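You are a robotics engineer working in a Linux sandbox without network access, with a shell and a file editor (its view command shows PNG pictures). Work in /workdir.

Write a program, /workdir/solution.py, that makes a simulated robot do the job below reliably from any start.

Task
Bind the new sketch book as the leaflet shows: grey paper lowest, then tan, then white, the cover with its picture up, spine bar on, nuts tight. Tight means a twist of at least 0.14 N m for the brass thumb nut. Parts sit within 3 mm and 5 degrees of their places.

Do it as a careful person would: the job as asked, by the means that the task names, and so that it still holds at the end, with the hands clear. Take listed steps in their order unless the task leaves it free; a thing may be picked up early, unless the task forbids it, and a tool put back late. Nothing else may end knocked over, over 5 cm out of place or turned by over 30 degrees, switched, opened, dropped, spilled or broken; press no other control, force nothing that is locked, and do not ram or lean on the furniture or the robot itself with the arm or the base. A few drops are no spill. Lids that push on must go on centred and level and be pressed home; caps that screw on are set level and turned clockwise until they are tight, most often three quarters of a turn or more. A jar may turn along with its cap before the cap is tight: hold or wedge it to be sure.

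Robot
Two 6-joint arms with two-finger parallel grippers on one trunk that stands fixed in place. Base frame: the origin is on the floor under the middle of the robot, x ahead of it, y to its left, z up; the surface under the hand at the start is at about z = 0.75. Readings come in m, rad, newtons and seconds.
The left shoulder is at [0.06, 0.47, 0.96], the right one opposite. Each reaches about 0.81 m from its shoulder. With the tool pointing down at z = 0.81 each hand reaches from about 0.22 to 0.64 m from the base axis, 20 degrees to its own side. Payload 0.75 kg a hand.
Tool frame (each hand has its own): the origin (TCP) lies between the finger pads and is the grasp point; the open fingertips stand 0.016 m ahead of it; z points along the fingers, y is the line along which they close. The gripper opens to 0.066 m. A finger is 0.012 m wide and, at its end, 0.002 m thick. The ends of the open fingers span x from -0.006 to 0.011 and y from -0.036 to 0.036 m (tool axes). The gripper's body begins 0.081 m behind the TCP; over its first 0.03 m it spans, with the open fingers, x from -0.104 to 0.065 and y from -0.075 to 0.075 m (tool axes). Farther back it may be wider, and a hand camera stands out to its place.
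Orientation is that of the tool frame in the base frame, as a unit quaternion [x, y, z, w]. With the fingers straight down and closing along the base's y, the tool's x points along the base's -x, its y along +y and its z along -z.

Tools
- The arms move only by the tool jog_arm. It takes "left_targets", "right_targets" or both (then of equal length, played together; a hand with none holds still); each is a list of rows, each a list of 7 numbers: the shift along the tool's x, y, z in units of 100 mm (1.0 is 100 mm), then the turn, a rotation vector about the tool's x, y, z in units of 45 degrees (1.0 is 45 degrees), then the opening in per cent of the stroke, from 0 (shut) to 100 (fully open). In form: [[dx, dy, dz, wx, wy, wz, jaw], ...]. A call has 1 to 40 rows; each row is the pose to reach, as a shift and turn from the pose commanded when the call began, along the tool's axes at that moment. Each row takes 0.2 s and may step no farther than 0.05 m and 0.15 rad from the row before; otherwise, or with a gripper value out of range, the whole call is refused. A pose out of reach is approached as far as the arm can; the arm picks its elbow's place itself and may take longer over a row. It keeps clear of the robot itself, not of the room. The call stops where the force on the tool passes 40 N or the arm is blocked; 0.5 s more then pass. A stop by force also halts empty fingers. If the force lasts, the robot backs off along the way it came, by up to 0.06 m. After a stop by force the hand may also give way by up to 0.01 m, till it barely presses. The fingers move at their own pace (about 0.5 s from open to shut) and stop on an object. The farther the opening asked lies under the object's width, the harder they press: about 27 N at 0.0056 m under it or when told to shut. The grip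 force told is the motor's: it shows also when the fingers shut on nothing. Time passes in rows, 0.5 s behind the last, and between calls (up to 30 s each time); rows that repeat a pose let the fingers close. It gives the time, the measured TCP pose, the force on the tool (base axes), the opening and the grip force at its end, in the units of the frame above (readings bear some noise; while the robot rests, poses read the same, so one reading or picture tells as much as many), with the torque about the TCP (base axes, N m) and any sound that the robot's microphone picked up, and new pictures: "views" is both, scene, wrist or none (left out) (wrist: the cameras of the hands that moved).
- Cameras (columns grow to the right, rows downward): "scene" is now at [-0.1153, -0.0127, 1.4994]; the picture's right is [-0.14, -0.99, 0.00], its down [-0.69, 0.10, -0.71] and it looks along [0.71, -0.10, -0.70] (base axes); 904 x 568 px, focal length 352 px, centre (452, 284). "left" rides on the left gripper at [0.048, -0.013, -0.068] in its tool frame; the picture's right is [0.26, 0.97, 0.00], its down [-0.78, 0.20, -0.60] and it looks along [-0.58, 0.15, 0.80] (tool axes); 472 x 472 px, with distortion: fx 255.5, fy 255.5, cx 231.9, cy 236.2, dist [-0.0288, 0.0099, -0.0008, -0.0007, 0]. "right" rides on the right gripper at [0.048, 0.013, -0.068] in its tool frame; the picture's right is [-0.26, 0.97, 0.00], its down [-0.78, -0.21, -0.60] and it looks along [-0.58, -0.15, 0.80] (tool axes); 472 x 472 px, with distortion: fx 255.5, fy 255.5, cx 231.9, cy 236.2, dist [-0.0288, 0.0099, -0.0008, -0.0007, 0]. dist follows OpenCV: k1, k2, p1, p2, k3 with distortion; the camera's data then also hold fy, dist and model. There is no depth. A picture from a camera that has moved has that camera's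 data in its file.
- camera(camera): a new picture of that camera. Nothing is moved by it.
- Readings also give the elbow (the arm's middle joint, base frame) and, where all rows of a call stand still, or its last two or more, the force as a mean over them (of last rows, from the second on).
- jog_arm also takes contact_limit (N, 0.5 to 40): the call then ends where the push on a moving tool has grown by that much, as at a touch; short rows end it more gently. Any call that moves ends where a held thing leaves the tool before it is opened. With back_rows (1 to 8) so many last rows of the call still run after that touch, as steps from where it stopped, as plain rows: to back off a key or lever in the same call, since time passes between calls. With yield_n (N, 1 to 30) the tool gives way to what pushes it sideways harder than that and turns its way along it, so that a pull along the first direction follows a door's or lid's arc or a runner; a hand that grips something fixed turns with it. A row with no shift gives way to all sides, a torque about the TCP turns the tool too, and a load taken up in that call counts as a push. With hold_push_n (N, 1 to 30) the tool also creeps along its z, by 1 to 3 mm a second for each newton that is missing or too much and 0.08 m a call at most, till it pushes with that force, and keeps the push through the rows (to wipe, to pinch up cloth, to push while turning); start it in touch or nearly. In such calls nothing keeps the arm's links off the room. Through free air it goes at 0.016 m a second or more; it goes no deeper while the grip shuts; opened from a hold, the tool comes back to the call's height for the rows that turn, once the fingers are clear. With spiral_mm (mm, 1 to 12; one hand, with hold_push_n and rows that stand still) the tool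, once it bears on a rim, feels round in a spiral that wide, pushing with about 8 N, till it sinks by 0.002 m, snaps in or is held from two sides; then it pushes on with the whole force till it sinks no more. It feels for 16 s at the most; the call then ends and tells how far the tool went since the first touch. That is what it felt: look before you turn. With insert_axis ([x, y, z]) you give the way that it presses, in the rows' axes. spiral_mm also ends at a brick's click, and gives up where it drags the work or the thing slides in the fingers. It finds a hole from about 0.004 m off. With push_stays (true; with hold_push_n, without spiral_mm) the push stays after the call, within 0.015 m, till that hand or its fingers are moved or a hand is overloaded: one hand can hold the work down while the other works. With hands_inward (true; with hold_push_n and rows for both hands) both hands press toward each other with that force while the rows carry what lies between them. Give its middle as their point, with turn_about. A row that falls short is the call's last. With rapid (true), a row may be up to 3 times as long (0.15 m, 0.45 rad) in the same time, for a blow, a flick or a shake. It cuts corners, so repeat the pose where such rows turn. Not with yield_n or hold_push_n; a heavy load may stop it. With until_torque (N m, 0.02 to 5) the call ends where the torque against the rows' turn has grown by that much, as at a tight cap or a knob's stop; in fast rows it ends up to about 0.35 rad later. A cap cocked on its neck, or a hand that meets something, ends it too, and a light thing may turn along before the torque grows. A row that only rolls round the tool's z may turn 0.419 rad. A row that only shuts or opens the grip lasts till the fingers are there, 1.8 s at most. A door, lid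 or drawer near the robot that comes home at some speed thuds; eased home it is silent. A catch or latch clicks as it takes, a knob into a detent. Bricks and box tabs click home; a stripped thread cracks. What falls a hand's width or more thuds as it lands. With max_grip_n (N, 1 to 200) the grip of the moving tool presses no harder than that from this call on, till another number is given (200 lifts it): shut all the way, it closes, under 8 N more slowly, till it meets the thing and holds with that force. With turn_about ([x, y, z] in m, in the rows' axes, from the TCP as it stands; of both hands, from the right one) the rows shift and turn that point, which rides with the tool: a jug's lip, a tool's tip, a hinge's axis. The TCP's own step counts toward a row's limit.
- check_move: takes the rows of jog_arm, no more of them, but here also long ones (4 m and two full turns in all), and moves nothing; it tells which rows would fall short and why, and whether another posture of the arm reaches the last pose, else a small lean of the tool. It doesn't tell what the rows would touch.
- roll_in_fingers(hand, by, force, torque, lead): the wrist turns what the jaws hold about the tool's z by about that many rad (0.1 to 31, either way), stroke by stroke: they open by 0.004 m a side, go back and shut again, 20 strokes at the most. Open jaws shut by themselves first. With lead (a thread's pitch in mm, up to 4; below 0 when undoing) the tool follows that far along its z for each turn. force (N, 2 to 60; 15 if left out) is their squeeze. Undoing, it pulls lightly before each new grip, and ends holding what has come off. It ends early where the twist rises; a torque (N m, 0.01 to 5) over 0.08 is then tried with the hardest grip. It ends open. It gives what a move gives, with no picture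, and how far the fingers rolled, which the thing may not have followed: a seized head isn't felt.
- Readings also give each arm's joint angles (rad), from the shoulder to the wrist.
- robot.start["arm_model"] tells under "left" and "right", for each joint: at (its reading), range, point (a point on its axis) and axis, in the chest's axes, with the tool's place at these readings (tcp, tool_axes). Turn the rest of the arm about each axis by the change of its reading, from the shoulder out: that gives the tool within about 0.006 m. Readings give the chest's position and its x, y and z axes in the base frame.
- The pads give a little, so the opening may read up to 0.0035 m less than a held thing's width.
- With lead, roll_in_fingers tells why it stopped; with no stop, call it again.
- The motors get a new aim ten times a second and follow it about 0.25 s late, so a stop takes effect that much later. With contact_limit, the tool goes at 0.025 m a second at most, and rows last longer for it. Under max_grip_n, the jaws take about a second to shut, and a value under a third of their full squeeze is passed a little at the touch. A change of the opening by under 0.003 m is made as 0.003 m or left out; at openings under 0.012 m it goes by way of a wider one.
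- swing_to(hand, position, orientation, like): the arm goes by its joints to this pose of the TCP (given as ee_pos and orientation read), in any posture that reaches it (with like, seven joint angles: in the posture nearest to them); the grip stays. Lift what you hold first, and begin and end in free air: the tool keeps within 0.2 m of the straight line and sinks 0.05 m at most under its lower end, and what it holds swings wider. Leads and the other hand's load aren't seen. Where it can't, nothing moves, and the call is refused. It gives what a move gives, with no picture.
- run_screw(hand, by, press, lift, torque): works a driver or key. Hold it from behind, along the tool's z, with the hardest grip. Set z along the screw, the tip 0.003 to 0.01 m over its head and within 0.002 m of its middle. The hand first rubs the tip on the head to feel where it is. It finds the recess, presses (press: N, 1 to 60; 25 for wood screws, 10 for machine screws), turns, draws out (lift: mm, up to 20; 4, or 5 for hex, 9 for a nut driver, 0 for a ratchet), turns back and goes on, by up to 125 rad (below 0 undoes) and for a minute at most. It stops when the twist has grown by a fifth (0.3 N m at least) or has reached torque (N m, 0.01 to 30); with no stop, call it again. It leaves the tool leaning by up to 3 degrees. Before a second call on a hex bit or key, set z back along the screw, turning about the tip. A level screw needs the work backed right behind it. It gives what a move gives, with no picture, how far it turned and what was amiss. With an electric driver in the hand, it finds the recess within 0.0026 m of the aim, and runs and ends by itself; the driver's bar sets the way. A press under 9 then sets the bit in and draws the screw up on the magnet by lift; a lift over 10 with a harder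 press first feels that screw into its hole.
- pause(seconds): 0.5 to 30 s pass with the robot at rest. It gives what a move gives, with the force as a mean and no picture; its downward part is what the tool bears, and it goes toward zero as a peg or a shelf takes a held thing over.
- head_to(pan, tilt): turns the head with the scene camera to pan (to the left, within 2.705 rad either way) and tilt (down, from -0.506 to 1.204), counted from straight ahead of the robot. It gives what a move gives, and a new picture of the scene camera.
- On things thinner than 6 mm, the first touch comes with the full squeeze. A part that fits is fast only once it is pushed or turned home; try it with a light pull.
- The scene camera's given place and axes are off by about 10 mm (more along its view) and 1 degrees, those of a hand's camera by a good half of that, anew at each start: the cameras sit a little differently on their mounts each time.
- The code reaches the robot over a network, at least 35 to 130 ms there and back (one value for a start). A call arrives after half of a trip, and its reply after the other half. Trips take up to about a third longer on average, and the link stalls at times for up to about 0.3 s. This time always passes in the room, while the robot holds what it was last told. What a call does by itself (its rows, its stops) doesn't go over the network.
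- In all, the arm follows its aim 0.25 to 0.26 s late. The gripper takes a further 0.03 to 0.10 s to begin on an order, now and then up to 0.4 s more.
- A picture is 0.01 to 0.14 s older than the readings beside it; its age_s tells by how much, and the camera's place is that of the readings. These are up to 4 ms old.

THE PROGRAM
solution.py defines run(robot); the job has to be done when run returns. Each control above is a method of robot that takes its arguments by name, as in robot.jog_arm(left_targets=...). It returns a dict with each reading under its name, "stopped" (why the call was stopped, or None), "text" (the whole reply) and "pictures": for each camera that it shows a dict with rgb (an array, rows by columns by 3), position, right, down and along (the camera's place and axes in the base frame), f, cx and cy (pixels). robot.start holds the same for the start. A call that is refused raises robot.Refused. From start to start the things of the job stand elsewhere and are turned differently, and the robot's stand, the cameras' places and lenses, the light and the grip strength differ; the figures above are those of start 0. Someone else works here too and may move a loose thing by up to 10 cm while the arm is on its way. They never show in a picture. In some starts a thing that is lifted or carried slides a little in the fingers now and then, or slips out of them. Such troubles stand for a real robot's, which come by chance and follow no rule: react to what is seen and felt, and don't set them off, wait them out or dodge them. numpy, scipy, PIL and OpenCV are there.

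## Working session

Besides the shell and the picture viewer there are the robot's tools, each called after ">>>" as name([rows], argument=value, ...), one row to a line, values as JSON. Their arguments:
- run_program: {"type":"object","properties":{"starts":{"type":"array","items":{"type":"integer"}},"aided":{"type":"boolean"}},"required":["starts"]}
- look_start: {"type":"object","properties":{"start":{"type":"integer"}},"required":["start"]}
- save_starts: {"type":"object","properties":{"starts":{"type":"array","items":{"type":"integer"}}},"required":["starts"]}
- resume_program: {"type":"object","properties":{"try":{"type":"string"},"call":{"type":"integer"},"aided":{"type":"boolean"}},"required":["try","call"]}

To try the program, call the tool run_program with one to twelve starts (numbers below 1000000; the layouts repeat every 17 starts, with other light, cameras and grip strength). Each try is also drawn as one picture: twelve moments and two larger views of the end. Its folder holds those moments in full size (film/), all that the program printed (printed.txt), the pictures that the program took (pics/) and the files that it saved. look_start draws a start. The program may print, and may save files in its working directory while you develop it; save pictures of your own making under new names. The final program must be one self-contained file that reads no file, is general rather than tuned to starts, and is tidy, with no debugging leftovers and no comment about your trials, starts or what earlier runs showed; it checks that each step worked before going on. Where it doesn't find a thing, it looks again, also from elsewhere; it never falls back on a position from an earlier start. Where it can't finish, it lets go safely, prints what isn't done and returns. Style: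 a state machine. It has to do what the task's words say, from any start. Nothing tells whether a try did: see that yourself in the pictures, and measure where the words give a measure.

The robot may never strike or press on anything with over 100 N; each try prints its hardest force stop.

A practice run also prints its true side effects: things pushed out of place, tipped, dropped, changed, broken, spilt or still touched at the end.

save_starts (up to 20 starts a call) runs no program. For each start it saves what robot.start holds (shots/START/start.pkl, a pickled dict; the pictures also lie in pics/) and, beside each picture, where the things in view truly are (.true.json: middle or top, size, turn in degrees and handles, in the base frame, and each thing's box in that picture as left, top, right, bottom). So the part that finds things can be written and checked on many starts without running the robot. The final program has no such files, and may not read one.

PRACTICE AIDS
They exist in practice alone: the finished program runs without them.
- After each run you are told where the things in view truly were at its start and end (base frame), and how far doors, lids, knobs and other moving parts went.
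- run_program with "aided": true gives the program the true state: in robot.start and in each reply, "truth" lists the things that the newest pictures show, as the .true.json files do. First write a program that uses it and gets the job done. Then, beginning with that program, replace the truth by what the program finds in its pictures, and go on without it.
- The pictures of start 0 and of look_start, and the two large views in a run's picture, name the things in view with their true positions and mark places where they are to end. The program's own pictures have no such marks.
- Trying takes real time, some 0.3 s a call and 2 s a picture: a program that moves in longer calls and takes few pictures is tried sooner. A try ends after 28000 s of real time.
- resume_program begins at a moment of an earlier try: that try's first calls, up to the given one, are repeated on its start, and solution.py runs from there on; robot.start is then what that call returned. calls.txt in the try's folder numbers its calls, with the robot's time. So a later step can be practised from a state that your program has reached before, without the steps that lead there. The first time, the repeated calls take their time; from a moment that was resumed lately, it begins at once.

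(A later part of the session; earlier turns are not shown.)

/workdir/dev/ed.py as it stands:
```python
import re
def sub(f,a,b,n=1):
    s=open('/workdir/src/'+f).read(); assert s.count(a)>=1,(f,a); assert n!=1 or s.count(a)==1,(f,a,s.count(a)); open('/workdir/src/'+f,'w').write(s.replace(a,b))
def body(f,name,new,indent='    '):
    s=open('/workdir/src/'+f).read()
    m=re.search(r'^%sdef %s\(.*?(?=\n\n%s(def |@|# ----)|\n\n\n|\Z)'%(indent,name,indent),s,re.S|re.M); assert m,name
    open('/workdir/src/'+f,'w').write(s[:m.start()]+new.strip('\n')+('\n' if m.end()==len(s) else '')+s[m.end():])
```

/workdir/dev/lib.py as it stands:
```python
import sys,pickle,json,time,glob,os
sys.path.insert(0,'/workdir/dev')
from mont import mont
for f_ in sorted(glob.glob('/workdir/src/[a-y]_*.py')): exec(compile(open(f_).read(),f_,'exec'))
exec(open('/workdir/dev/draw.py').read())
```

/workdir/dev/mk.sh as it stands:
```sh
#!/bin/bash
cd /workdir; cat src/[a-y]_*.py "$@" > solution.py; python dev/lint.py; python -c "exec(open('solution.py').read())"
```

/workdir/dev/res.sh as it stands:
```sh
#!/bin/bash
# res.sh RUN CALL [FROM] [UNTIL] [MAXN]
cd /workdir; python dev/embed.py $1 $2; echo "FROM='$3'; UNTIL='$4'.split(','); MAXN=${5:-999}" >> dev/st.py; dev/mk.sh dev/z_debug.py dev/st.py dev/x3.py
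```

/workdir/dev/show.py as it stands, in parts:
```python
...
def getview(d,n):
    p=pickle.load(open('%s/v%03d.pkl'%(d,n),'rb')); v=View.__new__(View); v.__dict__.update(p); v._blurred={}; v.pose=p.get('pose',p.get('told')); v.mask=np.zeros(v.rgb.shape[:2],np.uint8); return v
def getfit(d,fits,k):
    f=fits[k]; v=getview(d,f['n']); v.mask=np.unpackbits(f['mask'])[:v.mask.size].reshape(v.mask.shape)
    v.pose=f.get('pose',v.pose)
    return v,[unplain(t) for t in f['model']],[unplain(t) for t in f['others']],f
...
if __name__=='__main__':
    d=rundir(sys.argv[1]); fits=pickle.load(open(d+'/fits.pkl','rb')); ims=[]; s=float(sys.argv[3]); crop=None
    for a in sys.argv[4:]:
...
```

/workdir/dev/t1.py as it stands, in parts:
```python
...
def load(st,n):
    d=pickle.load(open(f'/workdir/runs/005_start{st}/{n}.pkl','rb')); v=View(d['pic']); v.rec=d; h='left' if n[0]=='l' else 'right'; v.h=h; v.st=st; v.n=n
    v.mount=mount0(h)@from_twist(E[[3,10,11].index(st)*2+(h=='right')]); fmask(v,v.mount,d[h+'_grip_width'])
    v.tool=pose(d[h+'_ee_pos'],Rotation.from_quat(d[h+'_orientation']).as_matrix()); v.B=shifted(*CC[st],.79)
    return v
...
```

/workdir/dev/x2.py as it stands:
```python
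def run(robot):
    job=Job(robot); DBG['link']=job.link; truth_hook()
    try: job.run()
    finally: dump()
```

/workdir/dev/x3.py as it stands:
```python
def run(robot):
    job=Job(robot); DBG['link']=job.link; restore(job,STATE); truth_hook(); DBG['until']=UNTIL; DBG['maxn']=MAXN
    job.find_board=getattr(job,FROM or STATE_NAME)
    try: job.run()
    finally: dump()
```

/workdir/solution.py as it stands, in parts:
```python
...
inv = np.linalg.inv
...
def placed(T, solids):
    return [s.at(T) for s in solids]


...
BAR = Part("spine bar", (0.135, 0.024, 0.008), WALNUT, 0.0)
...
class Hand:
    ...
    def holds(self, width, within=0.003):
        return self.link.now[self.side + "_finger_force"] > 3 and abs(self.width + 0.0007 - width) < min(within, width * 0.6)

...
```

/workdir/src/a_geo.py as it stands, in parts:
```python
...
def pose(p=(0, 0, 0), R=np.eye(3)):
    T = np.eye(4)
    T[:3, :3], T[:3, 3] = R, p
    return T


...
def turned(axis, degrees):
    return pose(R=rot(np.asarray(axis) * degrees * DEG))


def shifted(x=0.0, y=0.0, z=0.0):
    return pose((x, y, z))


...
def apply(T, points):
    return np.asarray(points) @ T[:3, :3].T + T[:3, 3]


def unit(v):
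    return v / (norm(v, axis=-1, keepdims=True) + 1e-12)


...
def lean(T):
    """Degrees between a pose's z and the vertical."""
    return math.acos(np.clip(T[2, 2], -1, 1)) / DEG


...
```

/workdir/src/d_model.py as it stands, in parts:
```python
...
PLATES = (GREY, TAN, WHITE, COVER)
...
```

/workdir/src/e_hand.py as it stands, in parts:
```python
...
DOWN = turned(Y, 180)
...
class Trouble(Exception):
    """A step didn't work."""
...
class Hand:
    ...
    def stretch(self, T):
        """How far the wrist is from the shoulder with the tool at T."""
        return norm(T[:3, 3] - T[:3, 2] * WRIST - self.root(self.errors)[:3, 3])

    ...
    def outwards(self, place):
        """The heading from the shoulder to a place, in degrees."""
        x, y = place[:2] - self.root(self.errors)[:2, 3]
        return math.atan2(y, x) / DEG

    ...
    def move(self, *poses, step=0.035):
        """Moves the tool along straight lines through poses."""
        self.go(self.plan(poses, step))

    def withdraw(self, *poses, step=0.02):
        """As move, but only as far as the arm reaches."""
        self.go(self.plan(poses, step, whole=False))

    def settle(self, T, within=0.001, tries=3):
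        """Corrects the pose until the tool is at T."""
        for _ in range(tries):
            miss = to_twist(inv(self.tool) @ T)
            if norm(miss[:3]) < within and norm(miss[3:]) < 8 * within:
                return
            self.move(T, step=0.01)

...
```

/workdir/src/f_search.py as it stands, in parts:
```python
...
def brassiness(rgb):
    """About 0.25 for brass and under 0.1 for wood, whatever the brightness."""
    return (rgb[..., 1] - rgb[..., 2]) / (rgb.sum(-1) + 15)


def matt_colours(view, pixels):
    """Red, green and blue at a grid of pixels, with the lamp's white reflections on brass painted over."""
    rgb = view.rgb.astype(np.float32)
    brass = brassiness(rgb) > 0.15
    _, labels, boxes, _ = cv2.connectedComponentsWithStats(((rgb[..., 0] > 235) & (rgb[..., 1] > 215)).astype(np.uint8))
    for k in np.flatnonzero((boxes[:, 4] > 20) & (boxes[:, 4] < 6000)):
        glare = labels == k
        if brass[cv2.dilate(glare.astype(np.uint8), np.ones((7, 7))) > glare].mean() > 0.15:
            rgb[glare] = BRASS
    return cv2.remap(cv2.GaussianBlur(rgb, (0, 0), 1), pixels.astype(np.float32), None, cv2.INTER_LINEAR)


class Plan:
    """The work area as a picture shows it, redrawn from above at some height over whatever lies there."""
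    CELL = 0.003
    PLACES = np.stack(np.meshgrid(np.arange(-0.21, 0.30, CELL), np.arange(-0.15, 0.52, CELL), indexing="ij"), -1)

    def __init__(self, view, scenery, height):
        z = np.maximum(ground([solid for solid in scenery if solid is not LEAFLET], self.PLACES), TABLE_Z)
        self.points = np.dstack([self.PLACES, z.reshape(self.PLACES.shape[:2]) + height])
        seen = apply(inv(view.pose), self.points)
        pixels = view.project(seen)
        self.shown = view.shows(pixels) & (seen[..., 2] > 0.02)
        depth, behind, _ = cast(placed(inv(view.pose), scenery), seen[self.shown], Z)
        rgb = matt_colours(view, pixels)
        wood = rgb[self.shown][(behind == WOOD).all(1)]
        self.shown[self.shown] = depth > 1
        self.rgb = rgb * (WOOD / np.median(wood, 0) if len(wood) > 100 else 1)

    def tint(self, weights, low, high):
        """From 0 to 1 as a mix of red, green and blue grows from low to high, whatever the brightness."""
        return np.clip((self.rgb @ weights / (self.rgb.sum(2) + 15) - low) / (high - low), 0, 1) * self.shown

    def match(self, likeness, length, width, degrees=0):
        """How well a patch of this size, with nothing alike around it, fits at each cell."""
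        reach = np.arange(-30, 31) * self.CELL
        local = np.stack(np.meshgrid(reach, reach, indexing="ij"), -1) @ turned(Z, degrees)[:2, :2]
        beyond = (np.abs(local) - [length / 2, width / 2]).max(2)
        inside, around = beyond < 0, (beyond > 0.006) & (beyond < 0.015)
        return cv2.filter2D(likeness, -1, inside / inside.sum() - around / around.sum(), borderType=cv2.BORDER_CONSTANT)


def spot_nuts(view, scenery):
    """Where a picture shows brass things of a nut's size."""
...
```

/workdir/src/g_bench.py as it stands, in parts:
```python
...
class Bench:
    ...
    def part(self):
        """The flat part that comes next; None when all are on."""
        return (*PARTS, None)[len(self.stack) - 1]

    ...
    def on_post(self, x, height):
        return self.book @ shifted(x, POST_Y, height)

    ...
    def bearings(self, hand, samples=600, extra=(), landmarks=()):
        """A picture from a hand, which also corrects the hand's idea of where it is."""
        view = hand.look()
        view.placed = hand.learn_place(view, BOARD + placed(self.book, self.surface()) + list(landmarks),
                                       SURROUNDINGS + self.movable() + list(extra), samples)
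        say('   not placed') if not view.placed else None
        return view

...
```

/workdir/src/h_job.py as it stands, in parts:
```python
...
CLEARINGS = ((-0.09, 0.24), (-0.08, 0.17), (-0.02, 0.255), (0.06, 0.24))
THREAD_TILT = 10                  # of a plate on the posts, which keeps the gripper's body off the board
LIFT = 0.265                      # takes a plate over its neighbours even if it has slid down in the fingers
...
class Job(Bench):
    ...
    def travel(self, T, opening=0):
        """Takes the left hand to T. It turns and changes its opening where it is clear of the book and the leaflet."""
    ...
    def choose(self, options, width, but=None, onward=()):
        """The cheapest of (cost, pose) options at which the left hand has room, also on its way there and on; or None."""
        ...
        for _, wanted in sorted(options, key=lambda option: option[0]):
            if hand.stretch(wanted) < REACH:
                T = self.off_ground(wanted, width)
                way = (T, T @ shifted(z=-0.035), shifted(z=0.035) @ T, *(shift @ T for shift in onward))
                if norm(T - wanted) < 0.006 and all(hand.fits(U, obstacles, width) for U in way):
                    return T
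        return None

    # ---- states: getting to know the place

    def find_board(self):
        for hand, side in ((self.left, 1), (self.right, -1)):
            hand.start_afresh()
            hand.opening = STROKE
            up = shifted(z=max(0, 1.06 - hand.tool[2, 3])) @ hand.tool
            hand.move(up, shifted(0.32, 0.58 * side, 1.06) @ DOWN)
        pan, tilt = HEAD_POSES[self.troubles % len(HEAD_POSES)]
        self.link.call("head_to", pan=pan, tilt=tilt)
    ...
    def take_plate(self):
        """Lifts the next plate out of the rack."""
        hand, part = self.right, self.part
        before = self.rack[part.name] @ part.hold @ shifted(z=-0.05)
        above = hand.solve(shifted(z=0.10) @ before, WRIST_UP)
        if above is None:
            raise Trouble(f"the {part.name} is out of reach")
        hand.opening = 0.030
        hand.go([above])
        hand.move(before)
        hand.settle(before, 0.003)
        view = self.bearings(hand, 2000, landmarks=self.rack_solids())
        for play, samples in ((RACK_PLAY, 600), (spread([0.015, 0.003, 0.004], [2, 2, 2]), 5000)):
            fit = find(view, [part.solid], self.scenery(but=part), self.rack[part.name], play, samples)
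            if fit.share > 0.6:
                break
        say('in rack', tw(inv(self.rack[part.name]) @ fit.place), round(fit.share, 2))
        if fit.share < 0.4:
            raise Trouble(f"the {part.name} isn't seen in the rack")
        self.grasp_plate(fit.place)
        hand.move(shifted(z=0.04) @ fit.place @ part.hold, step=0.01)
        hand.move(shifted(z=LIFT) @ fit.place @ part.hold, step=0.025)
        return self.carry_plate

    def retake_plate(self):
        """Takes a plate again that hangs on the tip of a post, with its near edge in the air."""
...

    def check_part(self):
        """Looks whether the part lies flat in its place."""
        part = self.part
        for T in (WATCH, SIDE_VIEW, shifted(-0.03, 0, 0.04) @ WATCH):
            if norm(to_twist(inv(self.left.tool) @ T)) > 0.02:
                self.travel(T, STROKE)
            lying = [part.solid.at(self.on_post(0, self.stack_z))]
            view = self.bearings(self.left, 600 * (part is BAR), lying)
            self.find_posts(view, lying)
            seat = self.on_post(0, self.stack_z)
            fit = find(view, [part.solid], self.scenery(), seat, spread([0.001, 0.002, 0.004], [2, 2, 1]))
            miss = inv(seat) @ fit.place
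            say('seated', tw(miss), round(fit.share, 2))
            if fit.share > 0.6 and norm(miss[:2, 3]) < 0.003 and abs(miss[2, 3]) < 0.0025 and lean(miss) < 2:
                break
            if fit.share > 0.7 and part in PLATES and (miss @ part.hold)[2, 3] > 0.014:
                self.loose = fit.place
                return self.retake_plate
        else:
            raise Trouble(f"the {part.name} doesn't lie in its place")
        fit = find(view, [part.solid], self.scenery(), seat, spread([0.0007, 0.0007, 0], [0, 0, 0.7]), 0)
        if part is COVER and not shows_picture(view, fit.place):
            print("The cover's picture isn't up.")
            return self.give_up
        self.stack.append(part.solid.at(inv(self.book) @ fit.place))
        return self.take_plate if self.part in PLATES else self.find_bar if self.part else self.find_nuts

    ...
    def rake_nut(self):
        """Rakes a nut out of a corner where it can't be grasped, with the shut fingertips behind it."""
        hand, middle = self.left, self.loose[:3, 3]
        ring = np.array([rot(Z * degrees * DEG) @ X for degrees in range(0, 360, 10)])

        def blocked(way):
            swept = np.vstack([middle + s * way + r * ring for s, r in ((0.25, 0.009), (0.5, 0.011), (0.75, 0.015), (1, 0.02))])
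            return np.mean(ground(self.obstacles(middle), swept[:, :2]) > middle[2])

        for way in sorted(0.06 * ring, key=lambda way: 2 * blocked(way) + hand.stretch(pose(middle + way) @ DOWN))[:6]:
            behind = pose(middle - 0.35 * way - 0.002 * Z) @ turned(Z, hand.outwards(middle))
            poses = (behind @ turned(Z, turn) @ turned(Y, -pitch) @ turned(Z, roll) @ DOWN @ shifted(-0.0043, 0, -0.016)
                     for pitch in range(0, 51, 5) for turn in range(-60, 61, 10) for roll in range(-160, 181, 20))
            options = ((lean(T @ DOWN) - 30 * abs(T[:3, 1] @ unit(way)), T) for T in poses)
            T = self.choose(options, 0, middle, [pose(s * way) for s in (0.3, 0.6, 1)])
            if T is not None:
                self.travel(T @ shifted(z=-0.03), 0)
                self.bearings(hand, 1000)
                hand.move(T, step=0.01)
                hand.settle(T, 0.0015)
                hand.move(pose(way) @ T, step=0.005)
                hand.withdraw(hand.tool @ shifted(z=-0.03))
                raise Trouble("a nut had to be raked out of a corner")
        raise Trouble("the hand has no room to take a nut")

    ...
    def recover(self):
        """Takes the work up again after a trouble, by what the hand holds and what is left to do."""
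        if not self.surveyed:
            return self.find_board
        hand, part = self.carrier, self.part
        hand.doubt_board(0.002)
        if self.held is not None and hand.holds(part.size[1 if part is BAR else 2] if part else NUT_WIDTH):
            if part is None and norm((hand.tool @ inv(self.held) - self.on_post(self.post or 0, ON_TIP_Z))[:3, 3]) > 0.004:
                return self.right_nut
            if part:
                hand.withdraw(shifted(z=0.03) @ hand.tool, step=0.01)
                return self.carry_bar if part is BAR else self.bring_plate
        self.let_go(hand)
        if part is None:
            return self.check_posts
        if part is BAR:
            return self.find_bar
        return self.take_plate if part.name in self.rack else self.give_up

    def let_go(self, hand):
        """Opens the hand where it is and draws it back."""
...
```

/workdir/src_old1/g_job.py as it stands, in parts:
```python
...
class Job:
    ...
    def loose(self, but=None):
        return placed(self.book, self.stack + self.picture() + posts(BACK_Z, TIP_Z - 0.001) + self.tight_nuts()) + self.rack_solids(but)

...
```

```bash
cd /workdir && python - <<'E'
exec(open('dev/ed.py').read())
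sub('h_job.py','''    # ---- states: getting to know the place
''','''    def nudge(self, start, way, but=None):
        """Moves the left hand's shut fingertips from a point along a way, flat side first. Returns whether they had room."""
        hand = self.left
        poses = (pose(start) @ turned(Z, hand.outwards(start) + turn) @ turned(Y, -pitch) @ turned(Z, roll) @ DOWN @ FINGERTIPS
                 for pitch in range(0, 51, 5) for turn in range(-60, 61, 10) for roll in range(-160, 181, 20))
        options = ((lean(T @ DOWN) - 30 * abs(T[:2, 1] @ unit(way[:2])), T) for T in poses)
        T = self.choose(options, 0, but, [shifted(*s * way[:2]) for s in (0.3, 0.6, 1)])
        if T is None:
            return False
        self.travel(T @ shifted(z=-0.03))
        self.bearings(hand, 1000)
        hand.move(T, step=0.01)
        hand.settle(T, 0.0015)
        hand.move(pose(way) @ T, step=0.004)
        hand.withdraw(hand.tool @ shifted(z=-0.03))
        return True

    # ---- states: getting to know the place
''')
sub('h_job.py','''THREAD_TILT = 10 ''','''FINGERTIPS = shifted(-0.0043, 0, -0.016)      # the tool's pose from the middle of its fingertips
THREAD_TILT = 10 ''')
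s=open('src/h_job.py').read()
a=s.index("        for way in sorted(0.06 * ring"); b=s.index('''        raise Trouble("the hand has no room to take a nut")''')
s=s[:a]+'''        ways = sorted(0.06 * ring, key=lambda way: 2 * blocked(way) + self.left.stretch(pose(middle + way) @ DOWN))
        if any(self.nudge(middle - 0.35 * way - 0.002 * Z, way, middle) for way in ways[:6]):
            raise Trouble("a nut had to be raked out of a corner")
'''+s[b:]
s=s.replace('''        hand, middle = self.left, self.loose[:3, 3]
        ring =''','''        middle = self.loose[:3, 3]
        ring =''')
open('src/h_job.py','w').write(s)
sub('h_job.py','''            if fit.share > 0.7 and part in PLATES and (miss @ part.hold)[2, 3] > 0.014:
                self.loose = fit.place
                return self.retake_plate
''','''            if fit.share > 0.7 and part in PLATES and miss[2, 3] > 0.001:
                self.loose = fit.place
                return self.retake_plate if (miss @ part.hold)[2, 3] > 0.014 else self.wipe_plate
''')
sub('h_job.py','''abs(miss[2, 3]) < 0.0025 and lean(miss) < 2:''','''abs(miss[2, 3]) < 0.0025 and lean(miss) < 1.3:''')
sub('h_job.py','''    def check_part(self):
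''','''    def wipe_plate(self):
        """Wipes a plate that has swivelled onto the jig's rim back into its place."""
        here, there = (apply(T, [0, -0.08, self.part.size[2]]) for T in (self.loose, self.on_post(0, self.stack_z)))
        self.nudge(here, np.array([math.copysign(0.006, there[0] - here[0]), 0, -0.007]))
        raise Trouble(f"the {self.part.name} had to be wiped into its place")

    def check_part(self):
''')
sub('h_job.py','''        return self.take_plate if part.name in self.rack else self.give_up''','''        return self.take_plate if part.name in self.rack else self.check_part''')
E
grep -h "seated" runs/03[45]*/log.txt | awk '{print $4,$5,$6,$8,$9,$10,$11}' | tr -d '[]' | awk '{printf "%s,%s,%s|%s,%s,%s(%s) c%.1f   ",$1,$2,$3,$4,$5,$6,$7,$1+79*$6*0.01745; if(NR%5==0)print ""}'; dev/res.sh 035_start14 45 check_part take_plate 8
```

```text
-0.6,-0.5,0.5|0.0,0.2,-0.2(0.96) c-0.9   -1.0,-1.9,0.2|0.4,-0.1,-0.9(0.83) c-2.2   -0.9,-0.1,0.5|0.1,0.1,-1.2(0.95) c-2.6   -0.9,-0.5,0.2|0.1,-0.0,-1.1(0.97) c-2.4   -0.2,-0.5,0.6|0.2,0.1,0.6(0.85) c0.6   
-0.8,-0.7,0.4|-0.0,0.3,-0.0(0.99) c-0.8   -0.8,-0.9,0.7|0.0,0.1,-0.2(0.99) c-1.1   -0.9,-1.7,0.4|0.3,0.0,-0.9(0.84) c-2.1   -0.8,-0.0,0.7|0.1,0.3,-1.3(0.99) c-2.6   -0.0,-0.0,-0.1|0.1,0.2,-0.4(0.95) c-0.6   
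0.6,-0.6,0.9|-0.5,-0.3,0.4(0.86) c1.2   -0.4,-0.9,0.7|0.1,-0.0,0.1(0.98) c-0.3   -0.9,-1.9,0.3|0.3,-0.1,-0.8(0.83) c-2.0   -0.8,0.0,2.7|0.1,2.3,-1.1(1.0) c-2.3   -1.0,0.0,2.8|0.1,2.1,-1.1(0.98) c-2.5   
-0.8,-0.2,3.0|0.1,2.3,-1.1(0.88) c-2.3   -0.7,-1.0,0.6|0.0,-0.0,-0.1(0.98) c-0.8   -0.9,-1.6,0.7|0.4,0.2,-0.7(0.85) c-1.9   -0.9,-0.1,0.7|0.1,0.0,-1.2(1.0) c-2.6   -1.0,-1.0,0.1|0.1,-0.2,-0.6(0.96) c-1.8   
-0.1,0.3,0.9|-0.5,-0.1,0.2(0.85) c0.2   -0.7,-0.6,0.3|0.0,0.2,-0.1(0.99) c-0.8   -0.6,0.8,0.3|-0.3,0.7,-0.0(0.68) c-0.6   -0.8,-1.4,1.0|0.4,0.6,-0.9(0.85) c-2.0   -1.0,-1.0,0.1|0.1,-0.0,-0.2(0.95) c-1.3   
0.7,-1.1,1.1|-0.2,-0.4,0.3(0.88) c1.1   -0.5,-0.7,0.7|0.1,0.0,-0.2(1.0) c-0.8   -0.9,-0.2,0.6|0.0,0.0,-1.3(0.74) c-2.7   -0.8,-0.1,0.7|0.1,0.1,-1.1(1.0) c-2.3   -0.8,-1.7,-0.1|0.1,0.1,-0.0(0.89) c-0.8   
-0.6,0.1,0.8|-0.2,0.1,0.0(0.84) c-0.6   
```

>>> resume_program(try="035_start14", call=45, aided=true)

```text
start 14: the program ran to its end; ended at 81 s after 13 calls; force stops 0; side effects: none; picture: runs/041_start14/film.png
truly, at the start (base frame, m): back cover with posts middle [0.475, 0.055, 0.804], turned -90.0 degrees; grey paper block middle [0.465, -0.195, 0.86], turned 163.0 degrees; tan paper block middle [0.465, -0.285, 0.86], turned 136.0 degrees; white paper block middle [0.465, -0.15, 0.86], turned 146.0 degrees; front cover with daisies middle [0.465, -0.238, 0.863], turned 90.0 degrees; spine bar middle [0.465, 0.23, 0.776], turned -90.0 degrees; brass thumb nut middle [0.291, 0.304, 0.76], turned 79.0 degrees; brass thumb nut middle [0.576, 0.158, 0.769], turned 20.0 degrees; brass thumb nut middle [0.632, 0.303, 0.769], turned -171.0 degrees; daisy card set middle [0.59, -0.657, 0.759], turned -93.0 degrees; binding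 drawing board middle [0.565, 0.02, 0.773], turned -90.0 degrees
truly, at the end (base frame, m): back cover with posts middle [0.475, 0.055, 0.804], turned -90.0 degrees; grey paper block middle [0.474, 0.057, 0.792], turned -90.0 degrees; tan paper block middle [0.465, -0.285, 0.86], turned -160.0 degrees; white paper block middle [0.465, -0.15, 0.86], turned -160.0 degrees; front cover with daisies middle [0.465, -0.238, 0.863], turned 90.0 degrees; spine bar middle [0.465, 0.23, 0.776], turned -90.0 degrees; brass thumb nut middle [0.291, 0.304, 0.76], turned 79.0 degrees; brass thumb nut middle [0.576, 0.158, 0.769], turned 20.0 degrees; brass thumb nut middle [0.632, 0.303, 0.769], turned -171.0 degrees; binding drawing board middle [0.565, 0.02, 0.773], turned -90.0 degrees; leaflet middle [0.722, 0.02, 0.895], turned -90.0 degrees
wipe_plate: the grey paper had to be wiped into its place
```

```bash
cd /workdir && grep -v "^    fit" runs/041_start14/log.txt | grep -v truth | cut -c1-200; python - <<'E'
import pickle
t=pickle.load(open('/workdir/runs/041_start14/truths.pkl','rb'))
for k in sorted(t)[-6:]: print(k,[(x['name'][:4],x['centre'],x['yaw'],x['tilt']) for x in t[k] if x['name'][:4] in('grey','back','bind')])
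E
```

```text
[45 67s] == check_part
[46 67s] posts [-0.4 -0.2 0.0 | 0.0 -0.0 -0.0] 0.84
[46 67s] seated [-0.9 -0.0 2.7 | 0.1 2.3 -1.1] 0.99
[46 67s] == wipe_plate
[53 76s] TROUBLE the grey paper had to be wiped into its place
[53 76s] == recover
[55 78s] == check_part
[58 81s] posts [-0.3 -0.2 0.0 | 0.0 -0.0 0.1] 0.85
[58 81s] seated [-0.5 -0.5 0.7 | 0.0 0.1 -0.3] 0.99
1 [('back', [0.475, 0.055, 0.804], -90.0, 0), ('grey', [0.472, 0.057, 0.794], -91.0, 2), ('bind', [0.565, 0.02, 0.773], -90.0, 0)]
2 [('back', [0.475, 0.055, 0.804], -90.0, 0), ('grey', [0.472, 0.057, 0.794], -91.0, 2), ('bind', [0.565, 0.02, 0.773], -90.0, 0)]
3 [('back', [0.475, 0.055, 0.804], -90.0, 0), ('grey', [0.474, 0.057, 0.792], -90.0, 0), ('bind', [0.565, 0.02, 0.773], -90.0, 0)]
```

```bash
cd /workdir && cat > dev/final.py <<'E'
import pickle,sys,glob
for d in sorted(sum((glob.glob('/workdir/runs/%s*'%a) for a in sys.argv[1:]),[])):
    try: t=pickle.load(open(d+'/truths.pkl','rb'))
    except Exception: continue
    last={}
    for k in sorted(t):
        b=[x for x in t[k] if x['name'][:4]=='back']
        if not b: continue
        for x in t[k]:
            if x['name'][:4] in('grey','tan ','whit','fron','spin','bind'): last[x['name'][:4]]=([round((p-q)*1000) for p,q in zip(x['centre'],b[0]['centre'])],x['yaw']-b[0]['yaw'])
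    print(d[-11:],last)
E
python dev/final.py 028 034 035; cat shots/0/pics/*scene.true.json | head -c 1500
```

```text
/028_start0 {'grey': ([-1, 1, -12], 0.0), 'tan ': ([-2, 2, -7], -1.0), 'whit': ([-2, 2, -2], -1.0), 'fron': ([-2, 0, 2], -1.0), 'spin': ([1, 81, 7], 1.0), 'bind': ([90, -35, -31], 1.0)}
028_start13 {'grey': ([1, 1, -13], 0.0), 'tan ': ([1, 2, -8], 0.0), 'whit': ([0, 2, -3], 0.0), 'fron': ([0, 0, 1], 0.0), 'spin': ([10, 80, 7], 0.0), 'bind': ([50, -52, -39], 6.0)}
028_start14 {'grey': ([0, 2, -12], 0.0), 'tan ': ([-1, 2, -7], -1.0), 'whit': ([-1, 2, -2], -1.0), 'fron': ([-2, 0, 2], -1.0), 'spin': ([0, 81, 7], 0.0), 'bind': ([90, -35, -31], 0.0)}
/028_start2 {'grey': ([-47, -247, 233], -88.0), 'tan ': ([-10, -340, 56], -69.0), 'whit': ([-10, -205, 56], -69.0), 'fron': ([-10, -293, 59], 180.0), 'spin': ([-10, 175, -28], 0.0), 'bind': ([90, -35, -31], 0.0)}
/028_start4 {'grey': ([0, 3, -12], 0.0), 'tan ': ([0, 3, -7], -1.0), 'whit': ([0, 3, -2], -1.0), 'fron': ([0, 1, 2], -1.0), 'spin': ([1, 82, 7], 0.0), 'bind': ([90, -35, -31], 0.0)}
/028_start6 {'grey': ([1, 2, -12], 0.0), 'tan ': ([1, 3, -7], 0.0), 'whit': ([-1, 2, -2], 0.0), 'fron': ([-1, 0, 2], 0.0), 'spin': ([0, 81, 7], 0.0), 'bind': ([91, -35, -31], 0.0)}
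/028_start9 {'grey': ([0, 2, -12], 0.0), 'tan ': ([-1, 2, -7], 0.0), 'whit': ([-1, 2, -2], 0.0), 'fron': ([1, 0, 2], 1.0), 'spin': ([0, 82, 7], 0.0), 'bind': ([90, -35, -31], 0.0)}
034_start13 {'grey': ([0, 1, -12], 0.0), 'tan ': ([1, 1, -7], 0.0), 'whit': ([-1, 2, -2], 0.0), 'fron': ([0, -1, 2], 0.0), 'spin': ([0, 80, 7], 0.0), 'bind': ([91, -34, -31], 1.0)}
/034_start2 {'grey': ([-1, 1, -12], 0.0), 'tan ': ([-26, -34, 100], -7.0), 'whit': ([-10, -205, 56], -88.0), 'fron': ([-10, -295, 58], 264.0), 'spin': ([-9, 175, -28], 0.0), 'bind': ([91, -36, -31], 0.0)}
/034_start6 {'grey': ([0, 2, -12], 0.0), 'tan ': ([0, 2, -7], -1.0), 'whit': ([-1, 2, -2], -1.0), 'fron': ([0, 0, 2], 0.0), 'spin': ([1, 82, 7], 1.0), 'bind': ([91, -35, -31], 1.0)}
/034_start9 {'grey': ([-1, 2, -12], 0.0), 'tan ': ([-2, 2, -7], -1.0), 'whit': ([1, -58, 124], 0.0), 'fron': ([-10, -293, 59], 180.0), 'spin': ([-10, 175, -28], 0.0), 'bind': ([90, -35, -31], 0.0)}
035_start14 {'grey': ([-3, 2, -10], -1.0), 'tan ': ([-10, -340, 56], -71.0), 'whit': ([-10, -205, 56], -71.0), 'fron': ([-10, -293, 59], 180.0), 'spin': ([-10, 175, -28], 0.0), 'bind': ([90, -35, -31], 0.0)}
035_start16 {'grey': ([-1, 2, -12], -1.0), 'tan ': ([-2, 2, -7], -1.0), 'whit': ([-2, 2, -2], -1.0), 'fron': ([-2, 0, 2], -1.0), 'spin': ([0, 81, 7], -1.0), 'bind': ([91, -35, -31], 0.0)}
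/035_start2 {'grey': ([-1, 2, -12], 0.0), 'tan ': ([-1, 2, -7], 0.0), 'whit': ([-2, 3, -2], -1.0), 'fron': ([-1, 1, 2], 0.0), 'spin': ([0, 82, 7], 0.0), 'bind': ([90, -36, -31], 0.0)}
/035_start9 {'grey': ([1, 2, -12], 0.0), 'tan ': ([0, 2, -7], 0.0), 'whit': ([0, 2, -2], 0.0), 'fron': ([1, 0, 2], 0.0), 'spin': ([1, 81, 7], 0.0), 'bind': ([89, -36, -31], 0.0)}
{"time_s": 0.0, "things": [{"name": "back cover with posts", "centre": [0.475, -0.045, 0.804], "size": [0.19, 0.135, 0.036], "yaw": -90.0, "tilt": 0, "foot_top_z": [0.786, 0.822], "box": [403, 298, 481, 344]}, {"name": "grey paper block", "centre": [0.465, -0.295, 0.86], "size": [0.186, 0.131, 0.005], "yaw": 161.0, "tilt": 90, "foot_top_z": [0.767, 0.953], "box": [530, 249, 556, 337]}, {"name": "tan paper block", "centre": [0.465, -0.385, 0.86], "size": [0.186, 0.131, 0.005], "yaw": 139.0, "tilt": 90, "foot_top_z": [0.767, 0.953], "box": [565, 246, 595, 333]}, {"name": "white paper block", "centre": [0.465, -0.25, 0.86], "size": [0.186, 0.131, 0.005], "yaw": 147.0, "tilt": 90, "foot_top_z": [0.767, 0.953], "box": [510, 251, 536, 339]}, {"name": "front cover with daisies", "centre": [0.465, -0.338, 0.863], "size": [0.19, 0.135, 0.003], "yaw": 90.0, "tilt": 91, "foot_top_z": [0.767, 0.958], "box": [547, 246, 574, 336]}, {"name": "spine bar", "centre": [0.465, 0.13, 0.776], "size": [0.024, 0.135, 0.008], "yaw": -90.0, "tilt": 0, "foot_top_z": [0.772, 0.78], "box": [368, 313, 379, 357]}, {"name": "brass thumb nut", "centre": [0.543, 0.226, 0.769], "size": [0.021, 0.021, 0.012], "yaw": 48.0, "tilt": 0, "foot_top_z": [0.762, 0.775], "box": [334, 313, 343, 321]}, {"name": "brass thumb nut", "centre": [0.502, 0.076, 0.769], "size": [0.021, 0.021, 0.012], "yaw": -131.0, "tilt": 0, "foot_top_z": [0.762, 0.775], "box": [391,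 318, 399, 326]}, {"name": "brass thumb nut", "centre": [0.317,
```

View /workdir/runs/035_start16/film.png

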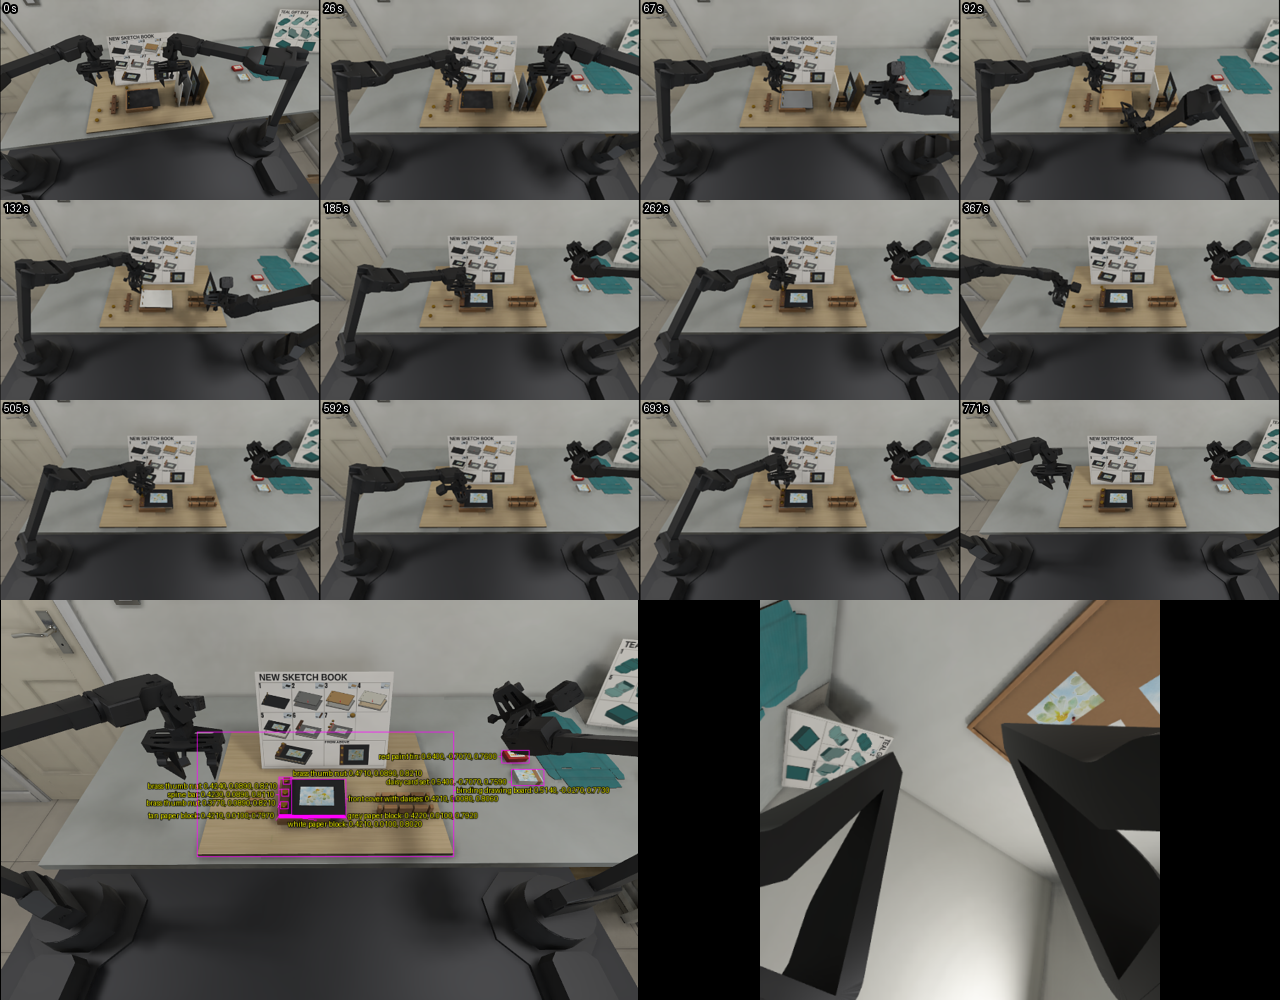

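```bash
cd /workdir && grep -n -B12 "a nut isn't where" runs/035_start9/log.txt | sed 's/back.*spin[^b]*//' | cut -c1-170 | head -20; python dev/show.py 035_start9 3 1.0 v65-67
```

```text
323-    fit 159 v63 l 1 solids share 0.84 n 130 cost 0.4 moved [-0.6 0.1 0.8 | -0.2 0.1 0.0]
324-[163 212s] seated [-0.6 0.1 0.8 | -0.2 0.1 0.0] 0.84
325-    fit 160 v63 l 1 solids share 0.79 n 123 cost 0.6 moved [-0.4 -0.3 -0.0 | -0.0 -0.0 0.1]
326-[163 212s] == find_nuts
327-[165 216s]      truth bras[0.519, 0.258, 0.769] y148.0 t0 bras[0.529, 0.031, 0.769] y-48.0 t0 bras[0.335, 0.058, 0.769] y4.0 t0
328-    fit 161 v64 l 11 solids share 0.88 n 241 cost 4.9 moved [2.2 0.4 0.3 | -0.1 0.4 0.2]
329-[167 218s]      truth bras[0.519, 0.258, 0.769] y148.0 t0 bras[0.529, 0.031, 0.769] y-48.0 t0 bras[0.335, 0.058, 0.769] y4.0 t0
330-    fit 162 v65 l 11 solids share 0.68 n 208 cost 0.6 moved [-0.2 0.7 0.3 | -0.1 -0.1 -0.0]
331-[167 218s] spots [[-0.089, 0.102, 0.007], [0.095, 0.303, 0.007], [0.1, 0.075, 0.007]]
332-[167 218s] == study_nut
333-[170 227s]      truth bras[0.519, 0.258, 0.769] y148.0 t0 bras[0.529, 0.031, 0.769] y-48.0 t0 bras[0.335, 0.058, 0.769] y4.0 t0
334-    fit 163 v66 l 11 solids share 0.58 n 168 cost 2.2 moved [0.7 -0.8 -1.6 | 0.1 -0.0 0.1]
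335:[170 227s] TROUBLE a nut isn't where it was seen
```

View /workdir/v/a.png

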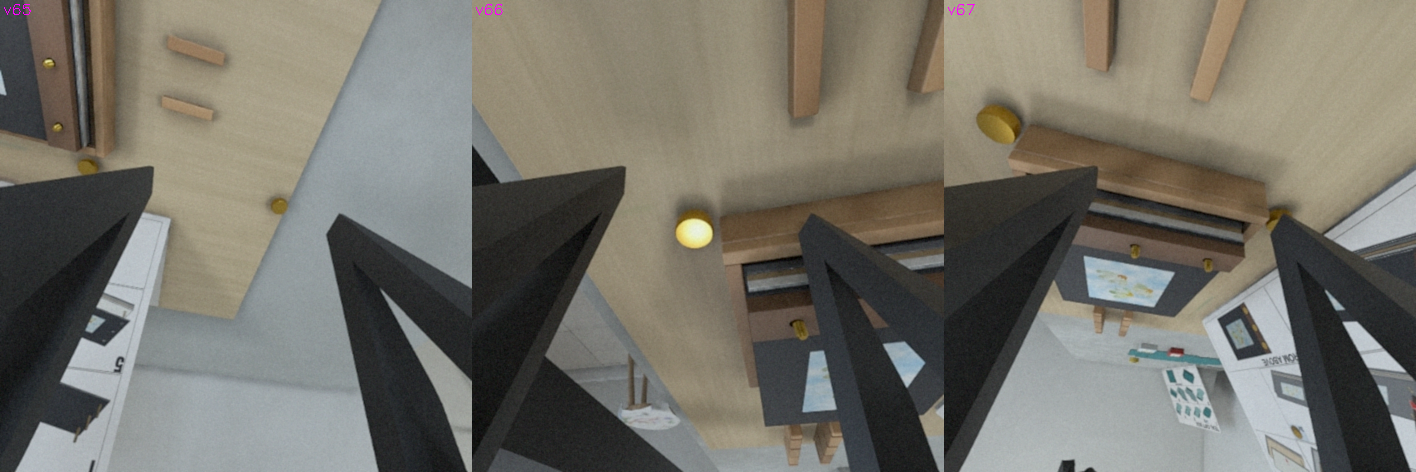

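```bash
cd /workdir && python - <<'E'
exec(open('/workdir/dev/show.py').read().split("if __name__")[0])
v=getview('/workdir/runs/035_start9',66)
np.set_printoptions(linewidth=200,precision=2,suppress=True)
for c in range(3): print(v.rgb[208:252:4,200:244:4,c])
print(brassiness(v.rgb[208:252:4,200:244:4].astype(float)))
g=np.stack(np.meshgrid(np.arange(200,244,4),np.arange(208,252,4)),-1)
print(brassiness(matt_colours(v,g)))
E
```

```text
[[112  87  70  65  64  66  66  68  65  74  85]
 [106  84  66  71  73  78  81  81  72  65  73]
 [108  83  78  86  90  98 101  96  89  79  66]
 [102  99  87 132 217 230 231 208 108  85  76]
 [109  93 189 231 233 225 227 229 228 167  72]
 [104 130 226 235 230 226 227 228 227 232  83]
 [104 182 225 234 228 230 229 229 229 229 139]
 [100 157 220 229 233 228 230 227 233 226 130]
 [103  99 210 231 227 232 229 233 226 230  86]
 [103  98 107 202 225 223 231 225 217  99  88]
 [103  98 100  97  95 122 126  94  96  95  99]]
[[105  80  66  59  62  58  58  59  61  67  78]
 [ 98  78  61  57  55  56  57  58  55  54  64]
 [102  79  59  60  63  70  72  68  62  58  59]
 [ 96  84  62 110 207 228 228 201  88  59  62]
 [ 99  73 166 219 237 232 230 234 234 156  51]
 [ 95 107 202 230 235 233 236 234 235 237  66]
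 [ 94 151 201 228 234 237 237 237 234 233 128]
 [ 93 133 191 219 238 235 236 236 238 221 121]
 [ 96  88 176 203 219 232 235 234 222 217  72]
 [ 98  91  92 174 197 204 215 209 201  85  81]
 [ 98  89  92  89  82 102 105  83  89  89  91]]
[[ 89  66  54  50  47  39  39  46  46  54  66]
 [ 81  67  46  29  14  13  11  17  24  41  54]
 [ 87  65  30  13  11  13  13  12  11  26  47]
 [ 82  62  14  36 121 146 157 135  25  14  42]
 [ 87  40  75 118 155 178 189 189 167  87  26]
 [ 81  41  94 135 171 203 211 209 189 157  25]
 [ 78  70  88 132 169 206 212 209 189 151  70]
 [ 77  68  79 117 157 180 197 188 170 130  62]
 [ 79  61  80  94 118 144 152 151 130 121  49]
 [ 79  75  65  88  87  96 109 106 107  53  69]
 [ 80  73  78  74  50  55  58  53  71  73  77]]
[[0.05 0.06 0.06 0.05 0.08 0.11 0.11 0.07 0.08 0.06 0.05]
 [0.06 0.05 0.08 0.16 0.26 0.27 0.28 0.24 0.19 0.07 0.05]
 [0.05 0.06 0.16 0.27 0.29 0.29 0.29 0.29 0.29 0.18 0.06]
 [0.05 0.08 0.27 0.25 0.15 0.13 0.11 0.12 0.27 0.26 0.1 ]
 [0.04 0.15 0.2  0.17 0.13 0.08 0.06 0.07 0.1  0.16 0.15]
 [0.05 0.23 0.2  0.15 0.1  0.04 0.04 0.04 0.07 0.12 0.22]
 [0.05 0.19 0.21 0.16 0.1  0.05 0.04 0.04 0.07 0.13 0.16]
 [0.06 0.17 0.22 0.18 0.13 0.08 0.06 0.07 0.1  0.15 0.18]
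 [0.06 0.1  0.2  0.2  0.17 0.14 0.13 0.13 0.16 0.16 0.1 ]
 [0.06 0.06 0.1  0.18 0.21 0.2  0.19 0.19 0.17 0.13 0.05]
 [0.06 0.06 0.05 0.05 0.13 0.16 0.15 0.12 0.07 0.06 0.05]]
[[0.05 0.06 0.06 0.06 0.08 0.11 0.12 0.09 0.08 0.06 0.05]
 [0.05 0.05 0.08 0.16 0.24 0.27 0.27 0.24 0.18 0.08 0.06]
 [0.05 0.06 0.16 0.26 0.29 0.29 0.28 0.28 0.27 0.18 0.07]
 [0.05 0.09 0.27 0.23 0.16 0.13 0.12 0.13 0.21 0.26 0.11]
 [0.04 0.15 0.21 0.17 0.13 0.08 0.06 0.07 0.1  0.16 0.16]
 [0.05 0.2  0.2  0.16 0.1  0.05 0.04 0.04 0.07 0.12 0.18]
 [0.06 0.2  0.21 0.16 0.1  0.05 0.04 0.04 0.07 0.13 0.16]
 [0.06 0.17 0.22 0.18 0.13 0.08 0.06 0.07 0.11 0.15 0.16]
 [0.05 0.1  0.2  0.2  0.17 0.14 0.13 0.13 0.16 0.16 0.11]
 [0.06 0.05 0.11 0.18 0.2  0.19 0.18 0.18 0.17 0.12 0.05]
 [0.06 0.06 0.05 0.07 0.12 0.15 0.15 0.12 0.07 0.05 0.05]]
```

```bash
cd /workdir && python - <<'E'
exec(open('dev/ed.py').read())
sub('f_search.py','''    _, labels, boxes, _ = cv2.connectedComponentsWithStats(((rgb[..., 0] > 235) & (rgb[..., 1] > 215)).astype(np.uint8))
''','''    brightest = cv2.blur(rgb, (5, 5)).max((0, 1))
    _, labels, boxes, _ = cv2.connectedComponentsWithStats((rgb > brightest * [0.92, 0.85, 0.2]).all(2).astype(np.uint8))
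''')
sub('h_job.py','abs(miss[2, 3]) < 0.0025 and lean(miss) < 1.3:','abs(miss[2, 3]) < 0.0025 and lean(miss) < 1.3 + (part is BAR):')
sub('h_job.py','''        else:
            raise Trouble(f"the {part.name} doesn't lie in its place")
''','''        else:
            if part is BAR:
                return self.find_bar
            raise Trouble(f"the {part.name} doesn't lie in its place")
''')
sub('h_job.py','''        if part is BAR:
            return self.find_bar
        return self.take_plate if''','''        return self.take_plate if''')
sub('h_job.py','''        hand.move(shifted(z=LIFT) @ fit.place @ part.hold, step=0.025)
''','''        hand.move(shifted(z=LIFT) @ fit.place @ part.hold, step=0.025)
        if not hand.holds(part.size[2]):
            raise Trouble(f"the {part.name} has left the fingers")
''')
E
cat > dev/w4.py <<'E'
exec(open('/workdir/dev/show.py').read().split("if __name__")[0])
def say(*a): pass
new=matt_colours
src=open('/workdir/runs/035_start9/solution.py').read(); a=src.index('def matt_colours'); exec(src[a:src.index('class Plan')]); old=matt_colours
tot=Counter()
for r in sys.argv[1:]:
  for d in sorted(glob.glob('/workdir/runs/%s*'%r)):
    fits=pickle.load(open(d+'/fits.pkl','rb')); T=pickle.load(open(d+'/truths.pkl','rb'))
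    log=open(d+'/log.txt').read().split('\n'); state=None; want={}
    for l in log:
        if '== ' in l: state=l.split('== ')[1]
        elif l.startswith('    fit') and state in('find_nuts','study_nut') and int(l.split()[4])>5: want[int(l.split()[2][1:])]=int(l.split()[1])
    for n,k in list(want.items())[:24]:
        v,m,o,f=getfit(d,fits,k); cam=v.pose; sc=placed(cam,m+o); v.pose=getview(d,n).pose
        v.pose=cam@inv(f['place']) if f['share']>0.4 else cam
        res=[]
        for fn in(old,new):
            matt_colours=fn; res.append([tuple((p[:2]*1000).round().astype(int).tolist()) for p in spot_nuts(v,sc)])
        tot['views']+=1; tot['old']+=len(res[0]); tot['new']+=len(res[1])
        if len(res[0])!=len(res[1]): print(d[-11:],n,res)
print(tot)
E
python dev/w4.py 028 034 035
```

```text
/035_start9 66 [[], [(-90, 102)]]
Counter({'new': 345, 'old': 344, 'views': 200})
```

```bash
cd /workdir && dev/mk.sh dev/z_debug.py dev/x2.py; python dev/lint.py all
```

```text
unused local across measure
unused local along measure
unused local base slopes
unused local share hand_skin
unused local M backward
unused local axis within_reach
unused local points fits
unused local q learn_place
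unused local back play
unused local labels spot_nuts
unused local walnut spot_bar
unused local a shows_hole
unused local way resting_nut
unused local y read_rack
unused local grid shows_picture
unused local taken loose_nuts
unused local obstacles choose
unused local middle rake_nut
unused local blocked rake_nut
unused local call truth_hook
unused: ['os', 'restore', 'run', 'time']
unused attrs: ['cam', 'restore', 'saved']
```

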